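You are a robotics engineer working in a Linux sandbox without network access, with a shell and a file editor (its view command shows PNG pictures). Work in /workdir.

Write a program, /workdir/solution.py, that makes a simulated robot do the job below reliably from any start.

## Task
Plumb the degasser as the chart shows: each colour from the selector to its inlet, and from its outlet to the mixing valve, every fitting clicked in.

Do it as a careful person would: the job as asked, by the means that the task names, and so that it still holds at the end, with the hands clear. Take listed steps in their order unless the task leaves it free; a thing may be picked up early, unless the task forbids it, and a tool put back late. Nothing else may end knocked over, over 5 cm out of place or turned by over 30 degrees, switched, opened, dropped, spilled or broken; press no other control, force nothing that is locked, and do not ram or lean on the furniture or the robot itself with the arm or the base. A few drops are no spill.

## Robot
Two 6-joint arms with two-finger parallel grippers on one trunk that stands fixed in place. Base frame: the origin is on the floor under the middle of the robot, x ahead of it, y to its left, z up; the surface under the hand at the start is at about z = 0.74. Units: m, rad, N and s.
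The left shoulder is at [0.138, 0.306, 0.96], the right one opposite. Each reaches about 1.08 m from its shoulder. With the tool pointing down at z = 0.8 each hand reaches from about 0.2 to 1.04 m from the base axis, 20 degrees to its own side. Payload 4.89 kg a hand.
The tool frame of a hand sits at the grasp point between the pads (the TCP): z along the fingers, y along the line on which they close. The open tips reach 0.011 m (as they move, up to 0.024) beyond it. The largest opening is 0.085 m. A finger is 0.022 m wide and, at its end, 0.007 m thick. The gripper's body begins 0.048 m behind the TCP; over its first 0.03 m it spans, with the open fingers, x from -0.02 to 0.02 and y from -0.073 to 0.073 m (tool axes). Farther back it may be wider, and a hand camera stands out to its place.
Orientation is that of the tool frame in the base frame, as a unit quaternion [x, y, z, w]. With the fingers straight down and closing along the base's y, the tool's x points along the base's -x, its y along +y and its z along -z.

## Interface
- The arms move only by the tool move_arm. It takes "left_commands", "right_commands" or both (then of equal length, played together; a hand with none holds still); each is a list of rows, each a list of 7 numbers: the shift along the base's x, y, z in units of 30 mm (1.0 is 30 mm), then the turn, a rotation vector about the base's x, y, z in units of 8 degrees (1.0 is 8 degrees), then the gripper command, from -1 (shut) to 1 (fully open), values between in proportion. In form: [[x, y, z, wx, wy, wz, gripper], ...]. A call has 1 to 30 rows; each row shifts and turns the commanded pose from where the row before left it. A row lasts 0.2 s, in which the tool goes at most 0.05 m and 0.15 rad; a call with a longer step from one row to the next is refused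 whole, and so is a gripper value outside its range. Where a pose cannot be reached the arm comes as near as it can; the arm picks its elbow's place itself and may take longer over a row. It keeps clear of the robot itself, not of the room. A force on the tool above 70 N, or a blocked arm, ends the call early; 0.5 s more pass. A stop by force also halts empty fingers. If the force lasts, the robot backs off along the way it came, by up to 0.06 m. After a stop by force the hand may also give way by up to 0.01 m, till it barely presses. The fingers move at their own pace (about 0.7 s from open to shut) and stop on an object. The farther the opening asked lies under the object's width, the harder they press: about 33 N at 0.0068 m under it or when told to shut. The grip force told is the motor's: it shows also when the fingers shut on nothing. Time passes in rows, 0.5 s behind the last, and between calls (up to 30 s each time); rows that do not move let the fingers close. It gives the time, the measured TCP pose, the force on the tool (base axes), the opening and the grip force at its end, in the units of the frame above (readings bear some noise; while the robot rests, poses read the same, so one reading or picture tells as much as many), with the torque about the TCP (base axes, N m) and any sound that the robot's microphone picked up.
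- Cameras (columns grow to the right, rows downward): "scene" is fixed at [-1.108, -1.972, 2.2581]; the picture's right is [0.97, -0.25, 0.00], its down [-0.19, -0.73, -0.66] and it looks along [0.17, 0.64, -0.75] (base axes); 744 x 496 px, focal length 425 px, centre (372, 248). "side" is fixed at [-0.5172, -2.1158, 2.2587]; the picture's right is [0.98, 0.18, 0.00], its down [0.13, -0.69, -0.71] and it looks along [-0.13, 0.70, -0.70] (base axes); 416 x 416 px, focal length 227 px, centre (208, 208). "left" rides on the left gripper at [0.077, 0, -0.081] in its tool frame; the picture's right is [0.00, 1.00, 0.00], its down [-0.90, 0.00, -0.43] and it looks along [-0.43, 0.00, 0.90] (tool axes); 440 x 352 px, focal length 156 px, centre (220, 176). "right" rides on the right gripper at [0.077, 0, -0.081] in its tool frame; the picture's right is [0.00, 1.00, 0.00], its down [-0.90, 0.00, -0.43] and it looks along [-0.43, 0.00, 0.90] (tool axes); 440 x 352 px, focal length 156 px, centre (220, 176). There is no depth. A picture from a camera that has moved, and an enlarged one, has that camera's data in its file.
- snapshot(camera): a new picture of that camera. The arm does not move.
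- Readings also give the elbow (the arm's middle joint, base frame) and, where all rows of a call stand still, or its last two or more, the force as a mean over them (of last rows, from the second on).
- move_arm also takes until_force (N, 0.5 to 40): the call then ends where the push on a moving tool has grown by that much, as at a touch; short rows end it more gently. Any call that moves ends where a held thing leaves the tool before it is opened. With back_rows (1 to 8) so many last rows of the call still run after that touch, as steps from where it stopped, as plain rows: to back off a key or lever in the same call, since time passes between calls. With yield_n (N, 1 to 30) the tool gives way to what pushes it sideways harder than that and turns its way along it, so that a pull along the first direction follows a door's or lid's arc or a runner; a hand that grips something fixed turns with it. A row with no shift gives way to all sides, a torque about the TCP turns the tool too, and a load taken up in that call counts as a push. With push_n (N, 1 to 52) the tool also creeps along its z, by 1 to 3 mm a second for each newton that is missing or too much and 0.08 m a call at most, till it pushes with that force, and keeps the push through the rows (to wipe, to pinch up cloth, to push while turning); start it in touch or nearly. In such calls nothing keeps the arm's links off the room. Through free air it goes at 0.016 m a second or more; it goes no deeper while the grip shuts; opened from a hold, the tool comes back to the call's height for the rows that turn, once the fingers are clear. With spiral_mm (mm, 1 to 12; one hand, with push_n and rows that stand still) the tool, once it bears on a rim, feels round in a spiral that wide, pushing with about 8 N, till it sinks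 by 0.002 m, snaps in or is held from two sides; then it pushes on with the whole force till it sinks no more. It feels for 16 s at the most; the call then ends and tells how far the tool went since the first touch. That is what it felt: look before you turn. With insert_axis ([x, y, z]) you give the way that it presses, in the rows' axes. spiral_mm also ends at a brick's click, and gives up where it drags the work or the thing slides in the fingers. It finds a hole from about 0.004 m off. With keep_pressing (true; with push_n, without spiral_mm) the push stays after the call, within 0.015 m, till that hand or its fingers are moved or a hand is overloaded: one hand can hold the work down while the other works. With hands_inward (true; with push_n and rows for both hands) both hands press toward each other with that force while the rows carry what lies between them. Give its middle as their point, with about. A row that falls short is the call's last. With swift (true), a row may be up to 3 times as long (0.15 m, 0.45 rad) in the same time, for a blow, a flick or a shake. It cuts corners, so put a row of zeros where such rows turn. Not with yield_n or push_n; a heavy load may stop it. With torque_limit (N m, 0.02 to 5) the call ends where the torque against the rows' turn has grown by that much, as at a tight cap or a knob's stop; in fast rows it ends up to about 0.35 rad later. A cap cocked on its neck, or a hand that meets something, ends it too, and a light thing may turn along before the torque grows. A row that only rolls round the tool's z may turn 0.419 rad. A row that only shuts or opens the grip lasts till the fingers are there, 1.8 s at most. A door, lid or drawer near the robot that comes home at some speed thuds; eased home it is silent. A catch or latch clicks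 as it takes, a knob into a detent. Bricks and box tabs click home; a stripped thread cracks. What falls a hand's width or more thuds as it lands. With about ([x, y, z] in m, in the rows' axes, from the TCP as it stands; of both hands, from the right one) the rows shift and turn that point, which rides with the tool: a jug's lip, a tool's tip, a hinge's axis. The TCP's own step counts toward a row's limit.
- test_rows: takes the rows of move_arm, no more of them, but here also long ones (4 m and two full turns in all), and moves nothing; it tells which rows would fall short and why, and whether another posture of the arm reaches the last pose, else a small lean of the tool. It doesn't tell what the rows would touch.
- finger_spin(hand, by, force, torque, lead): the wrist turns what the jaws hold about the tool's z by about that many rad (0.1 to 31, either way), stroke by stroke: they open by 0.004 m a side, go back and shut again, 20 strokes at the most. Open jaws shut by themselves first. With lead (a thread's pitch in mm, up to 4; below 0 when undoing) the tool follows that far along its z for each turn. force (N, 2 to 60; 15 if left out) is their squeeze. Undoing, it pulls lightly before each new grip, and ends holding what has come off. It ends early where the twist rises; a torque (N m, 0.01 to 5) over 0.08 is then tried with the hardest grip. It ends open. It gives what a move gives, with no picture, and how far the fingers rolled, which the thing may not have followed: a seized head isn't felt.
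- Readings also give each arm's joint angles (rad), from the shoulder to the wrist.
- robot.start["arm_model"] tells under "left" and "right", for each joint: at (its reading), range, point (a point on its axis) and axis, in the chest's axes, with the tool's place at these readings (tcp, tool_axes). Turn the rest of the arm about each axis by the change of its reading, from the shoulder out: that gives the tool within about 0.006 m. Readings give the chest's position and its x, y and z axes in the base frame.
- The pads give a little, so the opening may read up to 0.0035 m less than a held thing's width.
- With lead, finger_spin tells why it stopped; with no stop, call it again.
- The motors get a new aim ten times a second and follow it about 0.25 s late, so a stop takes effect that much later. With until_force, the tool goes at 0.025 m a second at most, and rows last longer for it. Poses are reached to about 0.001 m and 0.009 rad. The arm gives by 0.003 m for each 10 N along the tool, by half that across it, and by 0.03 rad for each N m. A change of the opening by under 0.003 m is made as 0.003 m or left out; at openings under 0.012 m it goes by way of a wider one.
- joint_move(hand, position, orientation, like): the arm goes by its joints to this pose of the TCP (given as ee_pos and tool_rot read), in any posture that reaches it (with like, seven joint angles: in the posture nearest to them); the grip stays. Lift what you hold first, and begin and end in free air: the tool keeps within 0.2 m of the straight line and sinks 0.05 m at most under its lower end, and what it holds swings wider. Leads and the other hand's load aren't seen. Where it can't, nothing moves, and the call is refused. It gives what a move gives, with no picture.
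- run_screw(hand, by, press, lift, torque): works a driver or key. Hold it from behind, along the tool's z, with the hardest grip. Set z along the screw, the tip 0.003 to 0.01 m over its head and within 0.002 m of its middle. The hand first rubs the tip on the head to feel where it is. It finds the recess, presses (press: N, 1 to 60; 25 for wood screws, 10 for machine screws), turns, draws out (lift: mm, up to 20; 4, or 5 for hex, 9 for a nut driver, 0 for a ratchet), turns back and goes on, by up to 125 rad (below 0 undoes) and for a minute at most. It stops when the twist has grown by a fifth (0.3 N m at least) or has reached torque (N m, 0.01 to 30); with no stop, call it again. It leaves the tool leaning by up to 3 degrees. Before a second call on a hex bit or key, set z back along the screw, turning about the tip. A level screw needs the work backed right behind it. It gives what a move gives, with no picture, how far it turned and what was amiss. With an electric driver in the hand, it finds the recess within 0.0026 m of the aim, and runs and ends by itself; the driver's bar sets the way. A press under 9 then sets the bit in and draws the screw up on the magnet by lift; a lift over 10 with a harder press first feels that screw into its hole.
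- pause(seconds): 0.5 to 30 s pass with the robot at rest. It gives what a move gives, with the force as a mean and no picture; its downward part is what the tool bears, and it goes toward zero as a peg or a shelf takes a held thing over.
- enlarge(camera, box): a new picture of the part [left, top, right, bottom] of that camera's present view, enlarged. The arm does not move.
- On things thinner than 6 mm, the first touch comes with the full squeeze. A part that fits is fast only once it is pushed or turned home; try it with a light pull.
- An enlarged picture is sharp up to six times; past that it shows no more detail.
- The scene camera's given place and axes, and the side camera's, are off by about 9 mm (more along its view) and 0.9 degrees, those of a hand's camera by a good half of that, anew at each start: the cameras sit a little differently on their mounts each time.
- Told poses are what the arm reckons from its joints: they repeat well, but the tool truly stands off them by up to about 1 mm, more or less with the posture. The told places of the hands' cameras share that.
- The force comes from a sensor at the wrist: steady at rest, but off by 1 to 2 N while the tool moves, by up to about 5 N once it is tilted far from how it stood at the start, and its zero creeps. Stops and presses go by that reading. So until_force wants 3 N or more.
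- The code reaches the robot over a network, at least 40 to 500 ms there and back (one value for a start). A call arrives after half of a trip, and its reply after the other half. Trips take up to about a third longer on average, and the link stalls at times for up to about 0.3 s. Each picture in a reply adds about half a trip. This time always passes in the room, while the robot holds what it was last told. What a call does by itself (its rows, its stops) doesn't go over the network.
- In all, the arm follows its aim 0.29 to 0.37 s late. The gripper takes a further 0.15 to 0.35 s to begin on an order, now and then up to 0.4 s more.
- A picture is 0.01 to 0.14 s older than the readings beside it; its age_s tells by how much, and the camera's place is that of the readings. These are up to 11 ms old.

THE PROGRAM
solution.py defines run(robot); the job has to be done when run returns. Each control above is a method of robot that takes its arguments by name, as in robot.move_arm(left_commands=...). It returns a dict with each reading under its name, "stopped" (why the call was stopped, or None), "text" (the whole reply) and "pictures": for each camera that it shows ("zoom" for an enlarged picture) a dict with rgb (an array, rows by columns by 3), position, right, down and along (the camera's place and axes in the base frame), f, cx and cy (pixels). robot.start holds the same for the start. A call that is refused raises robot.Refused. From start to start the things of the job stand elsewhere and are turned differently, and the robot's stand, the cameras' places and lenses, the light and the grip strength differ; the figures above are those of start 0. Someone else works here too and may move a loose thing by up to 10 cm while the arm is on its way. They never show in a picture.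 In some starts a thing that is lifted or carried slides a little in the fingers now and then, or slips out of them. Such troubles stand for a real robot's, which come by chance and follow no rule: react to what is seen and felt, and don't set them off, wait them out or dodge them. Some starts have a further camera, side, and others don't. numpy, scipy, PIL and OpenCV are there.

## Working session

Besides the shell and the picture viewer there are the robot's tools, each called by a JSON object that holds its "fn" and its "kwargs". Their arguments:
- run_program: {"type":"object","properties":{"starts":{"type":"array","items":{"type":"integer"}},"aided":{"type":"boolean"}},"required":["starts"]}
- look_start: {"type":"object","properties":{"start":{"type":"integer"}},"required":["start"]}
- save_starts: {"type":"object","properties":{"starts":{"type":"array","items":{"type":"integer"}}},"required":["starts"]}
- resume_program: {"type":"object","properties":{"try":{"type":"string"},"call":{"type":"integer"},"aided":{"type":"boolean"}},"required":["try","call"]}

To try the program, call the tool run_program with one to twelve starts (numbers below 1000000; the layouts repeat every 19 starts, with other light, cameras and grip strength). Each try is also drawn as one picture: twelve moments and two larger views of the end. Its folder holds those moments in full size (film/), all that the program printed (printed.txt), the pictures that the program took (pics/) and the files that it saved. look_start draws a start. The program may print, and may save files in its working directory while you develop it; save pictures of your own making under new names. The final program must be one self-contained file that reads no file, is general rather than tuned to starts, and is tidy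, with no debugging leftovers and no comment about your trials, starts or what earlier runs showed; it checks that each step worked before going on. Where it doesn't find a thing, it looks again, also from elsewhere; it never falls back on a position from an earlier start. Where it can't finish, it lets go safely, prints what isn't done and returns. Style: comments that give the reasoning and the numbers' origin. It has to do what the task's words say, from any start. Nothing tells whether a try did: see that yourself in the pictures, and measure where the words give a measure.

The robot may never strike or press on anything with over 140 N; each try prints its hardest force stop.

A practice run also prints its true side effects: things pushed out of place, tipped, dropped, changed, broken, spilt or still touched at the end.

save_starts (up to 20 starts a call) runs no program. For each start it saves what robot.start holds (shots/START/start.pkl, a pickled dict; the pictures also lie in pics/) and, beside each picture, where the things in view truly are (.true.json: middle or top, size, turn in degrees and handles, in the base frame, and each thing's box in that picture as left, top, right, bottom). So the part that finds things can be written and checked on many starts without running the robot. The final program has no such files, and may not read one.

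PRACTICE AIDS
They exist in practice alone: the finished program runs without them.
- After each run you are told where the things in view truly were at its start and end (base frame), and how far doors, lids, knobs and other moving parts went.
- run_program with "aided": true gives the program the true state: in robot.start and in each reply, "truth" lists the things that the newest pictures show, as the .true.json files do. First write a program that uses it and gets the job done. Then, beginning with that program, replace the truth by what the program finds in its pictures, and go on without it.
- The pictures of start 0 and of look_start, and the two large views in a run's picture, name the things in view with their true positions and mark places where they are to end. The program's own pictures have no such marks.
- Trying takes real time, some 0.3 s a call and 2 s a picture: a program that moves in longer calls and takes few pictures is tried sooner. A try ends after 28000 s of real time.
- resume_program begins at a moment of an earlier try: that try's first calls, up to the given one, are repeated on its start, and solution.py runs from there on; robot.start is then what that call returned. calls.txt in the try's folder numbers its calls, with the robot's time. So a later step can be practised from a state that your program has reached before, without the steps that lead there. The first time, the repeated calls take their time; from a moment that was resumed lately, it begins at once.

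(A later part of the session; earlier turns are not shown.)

```bash
cd /workdir; sed -n 860,1300p solution.py
```

```text
    poses = ((0.17, 25, 25, 45, 0.24), (0, 35, 25, 45, 0.22), (0, 0, 5, 55, 0.22),
             (0, 0, 50, 35, 0.20), (0, -35, 25, 45, 0.22), (-0.17, -10, 25, 45, 0.24))
    for x, y in ((0.33, 0.13), (0.42, 0.05), (0.30, 0.25), (0.45, -0.10)):
        arm.try_move(camera_pose(np.array([x, y, 1.08]), 0.0, np.radians(20)))
        picture = arm.snapshot()
        arm.balance = bench_colour(picture)
        row = None if arm.balance is None else find_row(View(picture, arm.balance))
        if row is None:
            continue
        mount, views = np.zeros(6), []
        for sideways, yaw, tilt, slope, distance in poses:
            yaw = row.yaw + np.radians(yaw)
            eye = row.point(0, sideways, PORT_RISE) - distance * heading(yaw, -np.radians(slope))
            arm.try_move(camera_pose(eye, yaw, np.radians(tilt)))
            views.append(arm.look((110, 50, 330, 226)))
            row, mount, _, _ = adjust(views, row, mount, 0.014)  # under half the ports' spacing
        row, mount, counts, error = adjust(views, row, mount, 0.003)
        if counts.min() >= 3 and error < 0.3:
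            arm.mount = mount
            return row
    raise Unfinished("the ports were not found")


# ---------------------------------------------------------------- handling a fitting

class Hand:
    """Looks at, picks up, lays down and plugs in one fitting at a time."""

    def __init__(self, arm, row):
        self.arm, self.row = arm, row
        self.grasp = None

    def look_down(self, point, size, back=0.0):
        """A view of a point from 0.24 above the bench, where the fingers still clear the boxes."""
        arm, row = self.arm, self.row
        inward, leftward, _ = row.local(point)
        eye = row.point(inward - back, min(leftward, WALL - 0.175), 0.24)
        arm.opening = GRIP_OPENING
        arm.move(within_reach(*camera_pose(eye, row.yaw, 0.0)), rest=1)
        return arm.look_at(point, size)

    def plan_round(self, view, fitting, reach):
        inward, leftward, _ = self.row.local(fitting.centre)
        inward_range = min(inward, 0) - reach, min(inward + reach, -0.003)
        return Plan([view], self.row, inward_range, (leftward - reach, leftward + reach))

    def find_again(self, view, fitting, seated):
        """The plan round a fitting, and the fitting as this view shows it, or None if it is not there."""
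        plan = self.plan_round(view, fitting, 0.075)
        near = (f for f in plan.fittings(fitting.colour, seated) if np.linalg.norm(f.centre - fitting.centre) < 0.012)
        return plan, next(near, None)

    def close_up(self, fitting, seated):
        """Looks from straight above, where an unknown height does not shift the fitting's place."""
        plan, found = self.find_again(self.look_down(fitting.centre, 0.16), fitting, seated)
        return plan, found and fit_outline(plan.views, found, np.array([0.005, 0.005, 0.0005, 0.2, 0.02]))

    def take_body(self, plan, fitting, grip, seated):
        arm, row = self.arm, self.row
        self.approach(body_grasp(row, fitting, grip))
        # This second view shows that the fitting is still there and, with the first, its height and pitch.
        slanted = arm.look_at(fitting.centre, 0.11)
        if self.find_again(slanted, fitting, seated)[1] is None:
            raise Setback("the fitting is no longer where it was")
        fitting = fit_outline([*plan.views, slanted], fitting, np.array([0.005, 0.005, 0.002, 0.2, 0.1]))
        inward, leftward, height = row.local(fitting.centre)
        if abs(fitting.pitch) < np.radians(2.5) and height < BODY_R + 0.0015:  # flat, within the fit's error
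            fitting = replace(fitting, centre=row.point(inward, leftward, BODY_R), pitch=0.0)
        grasp = body_grasp(row, fitting, grip)
        self.close_on(grasp, way_in(plan, grasp) if plan.crowded(fitting) else np.zeros(3))
        if not self.holds_body():
            raise Setback("the fingers shut on nothing")

    def take_tube(self, fitting, wanted):
        """For a fitting that the fingers cannot get at: pinches its tube, to drag it into the open."""
        grasp = tube_grasp(self.plan_round(self.arm.look_at(fitting.centre, 0.40), fitting, 0.2), fitting, wanted)
        self.approach(grasp)
        self.close_on(grasp, np.zeros(3))

    def approach(self, grasp):
        """Comes in above the boxes, then down along the fingers to just over the plugged tubes."""
        self.arm.move(within_reach(*grasp.withdrawn(0.125)), grasp.withdrawn(0.06), rest=1)

    def close_on(self, grasp, aside):
        """Feels down to the grasp and shuts. With `aside`, shut fingers go down there and part the tubes."""
        arm = self.arm
        low, rotation = grasp.withdrawn(0.012)
        if np.linalg.norm(aside) > 0.003:
            arm.opening = 0.0
            arm.move((grasp.withdrawn(0.06)[0] + aside, rotation), stride=0.01, rest=2)
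            arm.move((low + aside, rotation), (low, rotation), stride=0.005, until_force=5)
            arm.grip(grasp.opening)
        else:
            arm.opening = grasp.opening
            arm.move((low, rotation), stride=0.005, until_force=5, rest=1)
        arm.settle(low)
        arm.shift(grasp.position - arm.position, stride=0.003, until_force=4, rest=1)
        if (arm.position - grasp.position)[2] > 2 * TUBE_R + 0.0004:
            raise Setback("something lies under a finger")
        arm.grip(0)
        # The closing fingers centre the fitting between them.
        sideways = arm.rotation.apply([0, 1, 0])
        centre = grasp.held.centre + sideways * ((arm.position - grasp.position) @ sideways)
        self.grasp = replace(grasp, held=replace(grasp.held, centre=centre), position=arm.position)

    def holds_body(self):
        return self.arm.read("grip_width") > 0.009  # more than two tubes side by side

    def check_grip(self):
        """Only the body may be between the fingers: a tube caught with it would be carried to the port."""
        arm, colour = self.arm, self.grasp.held.colour
        centre, axis = self.grasp.carried(arm.position, arm.rotation)
        grid = plane_grid(centre, axis, np.arange(-0.020, 0.012, 0.00025),
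                          np.cross(UP, axis), np.arange(-0.0065, 0.0066, 0.0005))
        maps, _ = arm.look_at(centre, 0.06).sample(grid)
        own, other = np.mean(maps[..., colour] > 0.4), np.mean(np.delete(maps, colour, axis=2).max(axis=2) > 0.5)
        # The pads give 0.2 mm on the body, which with its tail fills 0.8 of the strip.
        if abs(arm.read("grip_width") - 2 * BODY_R + 0.0002) > 0.0008 or own < 0.4 or other > 0.08:
            raise Setback("the fingers hold something else")

    def set_down(self, centre, yaw):
        """Moves what is held toward this place on the bench, and returns the fitting as it should now lie.

        It is lifted by 8 mm only, so that it slides out from under the tubes instead of raising them.
        """
        arm, grasp, row = self.arm, self.grasp, self.row
        tool_yaw = grasp.tool_yaw - row.yaw
        yaw = grasp.held.yaw + np.clip(tool_yaw + wrapped(yaw - grasp.held.yaw), -1.9, 1.9) - tool_yaw
        position, rotation = grasp.pose(centre, yaw)
        lifted = arm.position + max(position[2] + 0.008 - arm.position[2], 0) * UP
        over = position + (lifted[2] - position[2]) * UP
        # 5 N stops the drag before a taut tube pulls a fitting out of its latch, which takes 7 N.
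        # Going back by 2 cm then slackens that tube, so that it slides off the fingers as they rise.
        if not arm.try_move((lifted, arm.rotation), (over, rotation), stride=0.005, until_force=5):
            back = (lifted - arm.position) * [1, 1, 0]
            arm.shift(back * 0.02 / max(np.linalg.norm(back), 0.02), stride=0.005)
        arm.shift((position[2] + 0.001 - arm.position[2]) * UP, stride=0.005, until_force=4, rest=1)
        centre, axis = grasp.carried(arm.position, arm.rotation)
        self.let_go(0.034)  # wider than the body's diagonal, as the tube may twist it between the fingers
        return Fitting(grasp.held.colour, centre, np.arctan2(axis[1], axis[0]))

    def let_go(self, opening=GRIP_OPENING):
        """Opens, and draws back along the fingers to above the boxes."""
        arm = self.arm
        self.grasp = None
        arm.grip(max(opening, arm.read("grip_width") + 0.005 * (arm.opening == 0)))
        rise = BOX_HEIGHT + 0.06 - self.row.local(arm.position)[2]
        if rise > 0:
            along = arm.rotation.apply([0, 0, 1])
            arm.shift(0.4 * rise * along / along[2], stride=0.01)
            arm.shift(0.6 * rise * along / along[2])

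    def back_out(self):
        """Draws a held fitting out of a port and clear of its neighbours. Returns where it then is."""
        arm, row = self.arm, self.row
        inward, _, height = row.local(self.grasp.carried(arm.position, arm.rotation)[0])
        if height > 0.03 and inward > -0.03:
            arm.shift(-(0.03 + inward) * row.inward, stride=0.002, until_force=12)
            arm.shift((PORT_RISE + 0.024 - height) * UP - 0.02 * row.inward, stride=0.01)
        return self.grasp.carried(arm.position, arm.rotation)[0]

    def insert(self, port):
        """Carries the held fitting to its port and clicks it in."""
        arm, row, grasp = self.arm, self.row, self.grasp
        over = 0.024  # carried this far above the ports, the fingertips pass over the plugged tubes

        def pose(short, rise=0.0):
            return grasp.pose(row.seat(port).centre - short * row.inward + rise * UP, row.yaw)

        self.check_grip()
        inward, leftward, _ = row.local(grasp.held.centre)
        lifted = grasp.pose(row.point(min(inward, -0.06), leftward, PORT_RISE + over), grasp.held.yaw)
        arm.move(lifted, pose(0.06, over), pose(0.032, over), pose(0.028), pose(0.015), stride=0.005, until_force=5, rest=1)
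        # The port's funnel catches a nose from 2 mm off. If the fitting has slid in the fingers and
        # the nose meets the face, it is tried at places 3 mm apart, first above and below.
        home, rotation = pose(0)
        for left, up in ((0, 0), (0, 0.003), (0, -0.003), (0.003, 0.0015), (-0.003, 0.0015), (0, 0.006)):
            ready = home - 0.013 * row.inward + left * row.leftward + up * UP  # the 10 mm nose is just clear
            arm.move((ready, rotation), stride=0.004, rest=1)
            arm.settle(ready)
            arm.tare()
            short = self.press(home)
            if "snap" in arm.heard:
                return self.let_go()
            if short < 0.007:
                return self.press_again(port)
            arm.shift((short - 0.015) * row.inward, stride=0.002)
        raise Setback("the nose did not find the port")

    def press(self, home):
        """Pushes in short steps until the latch snaps or the force is too high, then eases off.

        Each step gives way to the sideways force, so the funnel can centre the nose. The latch takes
        up to 19 N; with the nose hardly in, 11 N already means that it stands on the face. Returns how
        far the tool is short of `home`.
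        """
        arm, inward = self.arm, self.row.inward

        def nudge(by):
            relief = np.clip((arm.load - (arm.load @ inward) * inward) / SIDE_STIFFNESS, -0.001, 0.001)
            arm.move((arm.position + by * inward + relief, arm.rotation), stride=0.001, rest=2)
            return (home - arm.position) @ inward, -arm.load @ inward

        short, push = nudge(0.005)
        for _ in range(20):
            if "snap" in arm.heard or short < -0.004 or push > (11 if short > 0.0075 else 27):
                break
            short, push = nudge(0.002)
        for _ in range(3):
            if abs(push) > 2:
                short, push = nudge(-push / AXIAL_STIFFNESS)
        return short

    def press_again(self, port):
        """Clicks in a fitting that is already in its port.

        One that has tilted in the fingers jams short of the latch. Let go, it is set level by the
        port, and can be pushed home with a new grip.
        """
        arm, grasp = self.arm, port_grasp(self.row, port)
        for _ in range(3):
            self.grasp = None
            arm.grip(GRIP_OPENING)
            arm.move((grasp.position, grasp.rotation), stride=0.005, until_force=5, rest=1)
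            arm.settle(grasp.position)
            arm.tare()
            arm.grip(0)
            if not self.holds_body():
                raise Setback("the fitting has come out of the port")
            self.grasp = grasp
            self.press(grasp.position + LATCH_TRAVEL * self.row.inward)
            if "snap" in arm.heard or self.withstands_pull():
                return self.let_go()
        raise Setback("the fitting jams in the port")

    def withstands_pull(self):
        """A latched fitting takes a pull of 3 N, a loose one slides. Each step adds about 2 N."""
        arm, inward = self.arm, self.row.inward
        for _ in range(6):
            arm.shift(-0.0005 * inward, rest=2)
            pull = arm.load @ inward
            if pull > 3:
                arm.shift(pull / AXIAL_STIFFNESS * inward, rest=2)
                return "pop" not in arm.heard
        return False


# ---------------------------------------------------------------- the job

class Job:
    """Decides what to do next, and keeps track of the tubes and of the ports that are done."""

    def __init__(self, arm, row):
        self.arm, self.row, self.hand = arm, row, Hand(arm, row)
        self.seated = set()
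        self.tubes = {}  # for each line, its left and right end as last seen or laid down
        # For each port: rounds spent on it, failed grips in a row, grips taken, and pushes after an inspection.
        self.rounds, self.misses, self.grips, self.repushes = Counter(), Counter(), Counter(), Counter()

    def survey(self, sideways, back):
        """The whole bench from above, in two enlarged halves. A port that looks otherwise than noted is inspected."""
        arm, row = self.arm, self.row
        arm.opening = GRIP_OPENING
        arm.try_move(camera_pose(row.point(-back, sideways, 0.42), row.yaw, 0.0))
        plan = Plan([arm.look((0, 0, 250, 200)), arm.look((190, 0, 440, 200))], row, (-0.40, -0.003), (-0.50, 0.50))
        self.inspect([k for k in PORTS if plan.filled(k) not in (None, k in self.seated)])
        return plan

    def inspect(self, ports):
        """Looks closely at these ports, three to a picture, and pushes home what stands out.

        True if all of them were found filled and flush. A fitting that has been pushed twice and
        held a pull each time counts as flush, as a tube across its tail can make it look longer.
        """
        row, hand, depths = self.row, self.hand, {}
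        for middle in {k // 3 * 3 + 1 for k in ports}:
            view = hand.look_down(row.seat(middle).centre, 0.13, back=0.04)
            depths.update({k: body_depth(view, row, k) for k in ports if abs(k - middle) <= 1})
        proud = [k for k in ports if depths[k] > 2 * BODY_HALF + LATCH_TRAVEL / 2 and self.repushes[k] < 2]
        self.seated = (self.seated - set(ports)) | {k for k in ports if depths[k] > 0}
        for port in proud:
            self.rounds[port] += 1
            hand.approach(port_grasp(row, port))
            hand.press_again(port)
            self.repushes[port] += 1
        return not proud and self.seated.issuperset(ports)

    def open_steps(self, plan, guess):
        """A step for each loose end. A colour waits while one of its ends is missing, unless that is to be guessed."""
        row, steps = self.row, []
        for colour in range(3):
            lines = [line for line in LINES if PORT_COLOUR[line[0]] == colour and not self.seated.issuperset(line)]
            if not lines:
                continue
            ends = [row.seat(k) for line in lines for k in line if k in self.seated]
            ends += plan.fittings(colour, self.seated)[:2 * len(lines) - len(ends)]
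            if guess and not ends:  # two ends that lie against each other both score badly
                ends = plan.fittings(colour, self.seated, least=0.0)[:1]
            while guess and 0 < len(ends) < 2 * len(lines):
                ends.append(plan.hidden_end(ends))
            if len(ends) < 2 * len(lines):
                continue
            before = [self.tubes[line] for line in lines if line in self.tubes]
            tubes = pair_up(plan, ends, before) if len(lines) == 2 else [ends]
            # The tube on the left takes the line on the left, unless a plugged end says otherwise.
            tubes.sort(key=lambda tube: -sum(end.centre @ row.leftward for end in tube))
            if any(end.port not in (None, *line) for tube, line in zip(tubes, lines) for end in tube):
                tubes.reverse()
            for tube, line in zip(tubes, lines):
                # An end keeps its port when it is laid across the other one; swapping would tie a loop.
                known = self.tubes.get(line)
                leftward = known[0].centre - known[1].centre if known else row.leftward
                tube.sort(key=lambda end: -end.centre @ leftward)
                if any(end.port not in (None, k) for end, k in zip(tube, line)):
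                    tube.reverse()
                self.tubes[line] = tube
                steps += [Step(tube[n], line[n], tube[1 - n]) for n in (0, 1) if tube[n].port is None]
        return steps

    def remember(self, step, fitting):
        for tube in self.tubes.values():
            tube[:] = [fitting if end is step.fitting else end for end in tube]

    def difficulty(self, plan, step, steps):
        """In units of one fitting that has to be laid aside. A step that keeps failing gives way to others."""
        partner_leftward = self.row.local(step.partner.centre)[1]
        crosses = step.partner.port is None and on_wrong_side(step, PORT_SIDEWAYS[step.port], partner_leftward)
        return (0.05 * USUAL_ORDER.index(step.port) + 3 * (step.port in USUAL_ORDER[8:]) + 4 * crosses
                + len(in_the_way(self.row, step, steps)) + 0.8 * plan.crowded(step.fitting) + 0.3 * self.rounds[step.port])

    def choose_grip(self, plan, fitting, port, for_port):
        """The first grip that has room, or None. Only a fitting that lies well goes straight to its port."""
        row = self.row
        inward, leftward, _ = row.local(fitting.centre)
        grips = SHIFTING_GRIPS
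        if inward > -0.07 and any(abs(PORT_SIDEWAYS[k] - leftward) < 0.04 for k in self.seated):
            grips = SHIFTING_GRIPS[::-1]  # a steep lean keeps the gripper off the plugged fitting above
        elif for_port and abs(wrapped(fitting.yaw - row.yaw)) < np.radians(95):
            # A crowded fitting is first moved into the open; if it is crowded again it is gripped high.
            grips = (LOW_GRIP,) * (not plan.crowded(fitting)) + (HIGH_GRIP,) * (self.grips[port] % 2) + grips
        for grip in grips:
            grasp = body_grasp(row, fitting, grip)
            if has_room(row, grasp.position, grasp.rotation, grasp.opening):
                return grip
        return None

    def pick_up(self, step, for_port):
        """Grips the step's fitting, or its tube if there is no room or the last grip failed. Returns the grip or None."""
        hand, port = self.hand, step.port
        by_tube = self.misses[port] % 2
        self.misses[port] += 1
        plan, fitting = hand.close_up(step.fitting, self.seated)
        if fitting is None and not by_tube:
            raise Setback("the fitting is not where it was seen")
        grip = None if by_tube else self.choose_grip(plan, fitting, port, for_port)
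        if grip is None:
            hand.take_tube(fitting or step.fitting, 0.025 + 0.02 * (self.rounds[port] % 3))  # a new spot each round
        else:
            hand.take_body(plan, fitting, grip, self.seated)
        self.misses[port] = 0
        self.grips[port] += for_port
        return grip

    def work_on(self, plan, step, steps, blocked=None):
        """Plugs the step's fitting in, or lays it where it is easier to take or out of the way of `blocked`."""
        hand = self.hand
        try:
            grip = self.pick_up(step, blocked is None)
            if grip in (LOW_GRIP, HIGH_GRIP):
                hand.insert(step.port)
                self.seated.add(step.port)
                self.remember(step, self.row.seat(step.port))
            else:
                held = hand.grasp.held
                spot, yaw = free_spot(plan, step, held.centre, steps, blocked)
                self.remember(step, hand.set_down(spot, held.yaw if grip is None else yaw))
        except Setback as setback:
            print(f"{PORT_NAMES[step.port]}: {setback}")
            if hand.grasp is not None and hand.holds_body():
                self.remember(step, hand.set_down(*free_spot(plan, step, hand.back_out(), steps)))
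            else:
                hand.let_go()

    def advance(self, plan, steps):
        """Does the easiest step, or first clears its way. After four rounds of clearing it goes ahead anyhow."""
        step = min(steps, key=lambda s: self.difficulty(plan, s, steps))
        self.rounds[step.port] += 1
        obstacles = in_the_way(self.row, step, steps)
        if obstacles and self.rounds[step.port] <= 4:
            self.work_on(plan, obstacles[0], steps, step)
        else:
            self.work_on(plan, step, steps)

    def plumb(self):
        """Goes round until all ports pass inspection. Without a step to do, it looks from other places."""
        in_vain = 0
        while sum(self.rounds.values()) < MOST_ROUNDS:
            if in_vain == 2 * len(VIEWPOINTS):
                raise Unfinished("a fitting cannot be found")
            try:
                plan = self.survey(*VIEWPOINTS[in_vain % len(VIEWPOINTS)])
                if len(self.seated) == len(PORTS) and self.inspect(PORTS):
                    return
            except Setback as setback:
                print(f"inspection: {setback}")
                self.hand.let_go()
                in_vain += 1
                continue
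            steps = self.open_steps(plan, guess=in_vain >= len(VIEWPOINTS))
            in_vain = 0 if steps else in_vain + 1
            if steps:
                self.advance(plan, steps)
        raise Unfinished("too many rounds went by")

    def stand_back(self):
        """Lays down whatever is still held and takes the hand well away from the tubes."""
        hand, row = self.hand, self.row
        if hand.grasp is not None:
            inward, leftward, _ = row.local(hand.back_out())
            hand.set_down(row.point(min(inward, -0.1), leftward, BODY_R), row.yaw)
        hand.let_go()
        self.arm.try_move(camera_pose(row.point(-0.19, 0.0, 0.42), row.yaw, 0.0))


def run(robot):
    arm, job, obstacle = Arm(robot, "left"), None, None
    try:
        # Out to the right and above the bench, the idle arm is clear of the other and of its camera's view.
        Arm(robot, "right").move((np.array([0.36, -0.70, 1.12]), tool_rotation()))
        job = Job(arm, find_ports(arm))
        job.plumb()
    except (Setback, Unfinished, robot.Refused) as reason:
        obstacle = reason
    if job is not None:
        job.stand_back()
    if obstacle is None:
        print("All twelve fittings are clicked in.")
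    else:
        left_open = [name for k, name in enumerate(PORT_NAMES) if job is None or k not in job.seated]
        print(f"Stopped: {obstacle}. Not done: {', '.join(left_open) or 'the last inspection'}.")
```

```bash
cd /workdir/runs; head -c 1500 023_start5555/calls.txt; echo; for r in 023_start5555 023_start1001 023_start85 023_start86; do echo == $r; grep -c snap $r/calls.txt; grep -n -i -E "heard|thud|pop|left the tool" $r/calls.txt | cut -c1-200 | head -20; done
```

```text
1 4.3 s move_arm
2 7.0 s move_arm
3 7.2 s snapshot
4 9.7 s move_arm
5 9.8 s enlarge
6 11.8 s move_arm
7 11.9 s enlarge
8 13.8 s move_arm
9 13.9 s enlarge
10 16.0 s move_arm
11 16.1 s enlarge
12 18.2 s move_arm
13 18.4 s enlarge
14 21.2 s move_arm
15 21.3 s enlarge
16 24.4 s move_arm
17 24.5 s enlarge
18 24.8 s enlarge
19 32.3 s move_arm
20 32.4 s enlarge
21 35.6 s move_arm
22 35.7 s enlarge
23 40.1 s move_arm
24 41.2 s move_arm
25 42.4 s move_arm
26 43.5 s move_arm
27 45.5 s move_arm
28 47.2 s move_arm
29 47.3 s enlarge
30 54.2 s move_arm
31 57.1 s move_arm
32 58.2 s move_arm
33 59.4 s move_arm
34 60.5 s move_arm
35 61.7 s move_arm
36 62.9 s move_arm
37 64.2 s move_arm
38 66.5 s move_arm
39 68.3 s move_arm
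40 70.0 s move_arm
41 71.8 s move_arm
42 73.5 s move_arm
43 75.3 s move_arm
44 77.0 s move_arm
45 80.0 s move_arm
46 81.8 s move_arm
47 83.7 s move_arm
48 84.8 s move_arm
49 86.0 s move_arm
50 87.1 s move_arm
51 88.3 s move_arm
52 89.4 s move_arm
53 90.8 s move_arm
54 92.7 s move_arm
55 94.7 s move_arm
56 96.2 s move_arm
57 97.4 s move_arm
58 99.1 s move_arm
59 99.2 s enlarge
60 99.5 s enlarge
61 102.3 s move_arm
62 102.4 s enlarge
63 104.8 s move_arm
64 104.9 s enlarge
65 108.4 s move_arm
66 109.5 s move_arm
67 110.7 s move_arm
68 112.6 s move_arm
69 114.3 s move_arm
70 114.5 s enlarge
71 121.3 s move_arm
72 122.6 s move_arm
73 123.8 s move_arm
74 125.1 s move_arm
75 127.5 s move_arm
76 129.2 s move_arm
77 131.0 s move_arm
78 132.7 s move_arm
79 134.4 s move_arm
80 136.2 s
== 023_start5555
1
== 023_start1001
1
== 023_start85
1
== 023_start86
1
```

```bash
cd /workdir/runs; ls 023_start5555/pics | head -70 | tr '\n' ' '; grep -L "All twelve" 02[23]_*/printed.txt; grep -v "All twelve" 02[23]_*/printed.txt | cut -c1-170
```

```text
000_left.json 000_left.png 000_right.json 000_right.png 000_scene.json 000_scene.png 000_side.json 000_side.png 004_left.json 004_left.png 006_zoom.json 006_zoom.png 008_zoom.json 008_zoom.png 011_zoom.json 011_zoom.png 013_zoom.json 013_zoom.png 015_zoom.json 015_zoom.png 018_zoom.json 018_zoom.png 020_zoom.json 020_zoom.png 021_zoom.json 021_zoom.png 024_zoom.json 024_zoom.png 026_zoom.json 026_zoom.png 035_zoom.json 035_zoom.png 073_zoom.json 073_zoom.png 074_zoom.json 074_zoom.png 077_zoom.json 077_zoom.png 079_zoom.json 079_zoom.png 087_zoom.json 087_zoom.png 107_zoom.json 107_zoom.png 108_zoom.json 108_zoom.png 110_zoom.json 110_zoom.png 112_zoom.json 112_zoom.png 122_zoom.json 122_zoom.png 141_zoom.json 141_zoom.png 142_zoom.json 142_zoom.png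 144_zoom.json 144_zoom.png 146_zoom.json 146_zoom.png 152_zoom.json 152_zoom.png 177_zoom.json 177_zoom.png 178_zoom.json 178_zoom.png 180_zoom.json 180_zoom.png 182_zoom.json 182_zoom.png 022_start58/printed.txt:degasser A OUT: something lies under a finger
022_start59/printed.txt:selector A: something lies under a finger
022_start63/printed.txt:degasser B OUT: stopped in row 12 (left hand): the held thing left the tool; the commanded pose is now the measured one
022_start63/printed.txt:mixing valve A: something lies under a finger
022_start63/printed.txt:mixing valve A: something lies under a finger
022_start63/printed.txt:degasser A OUT: something lies under a finger
022_start70/printed.txt:mixing valve C: something lies under a finger
023_start1001/printed.txt:mixing valve B: the fitting has come out of the port
023_start31415/printed.txt:selector A: stopped in row 9 (left hand): the force on the tool changed by as much as was asked; the commanded pose now lies on the row's line,
023_start31415/printed.txt:selector A: something lies under a finger
023_start5555/printed.txt:degasser B IN: the fitting has come out of the port
023_start85/printed.txt:mixing valve C: stopped in row 15 (left hand): the held thing left the tool; the commanded pose is now the measured one
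023_start86/printed.txt:degasser C IN: the nose did not find the port
```

```bash
cd /workdir/runs/023_start5555/pics; python3 -c "
import cv2,numpy as np
ids=[24,26,35,73,74,77,79,87]
a=[cv2.resize(cv2.imread('%03d_zoom.png'%i),(440,352))[::-1,::-1].copy() for i in ids]
for x,i in zip(a,ids): cv2.putText(x,str(i),(4,20),0,0.6,(255,255,255),2)
cv2.imwrite('/tmp/b.png',np.vstack([np.hstack(a[:4]),np.hstack(a[4:])]))
"
```

```text
(no output)
```

View /tmp/b.png

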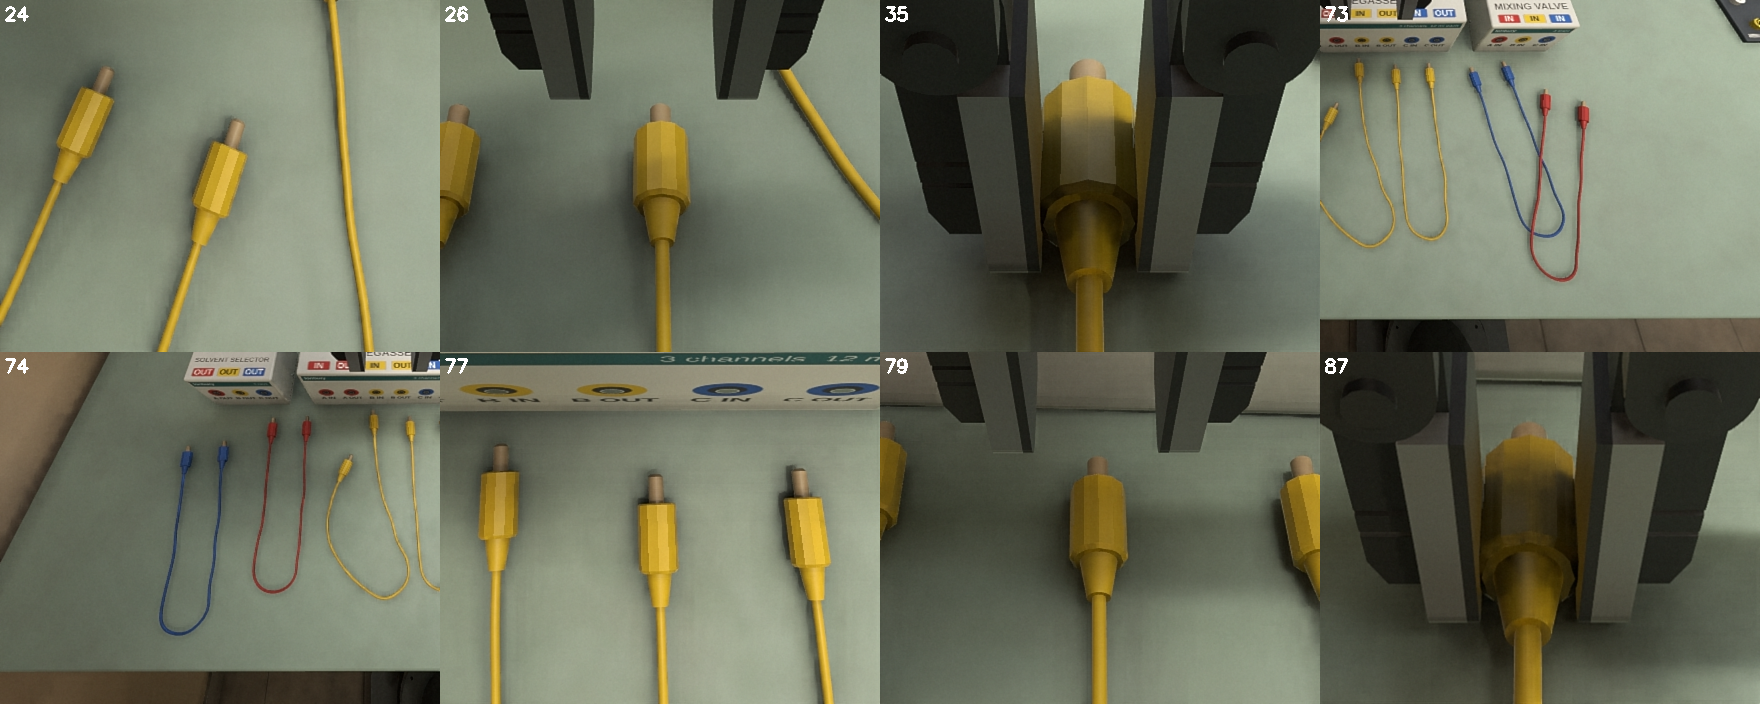

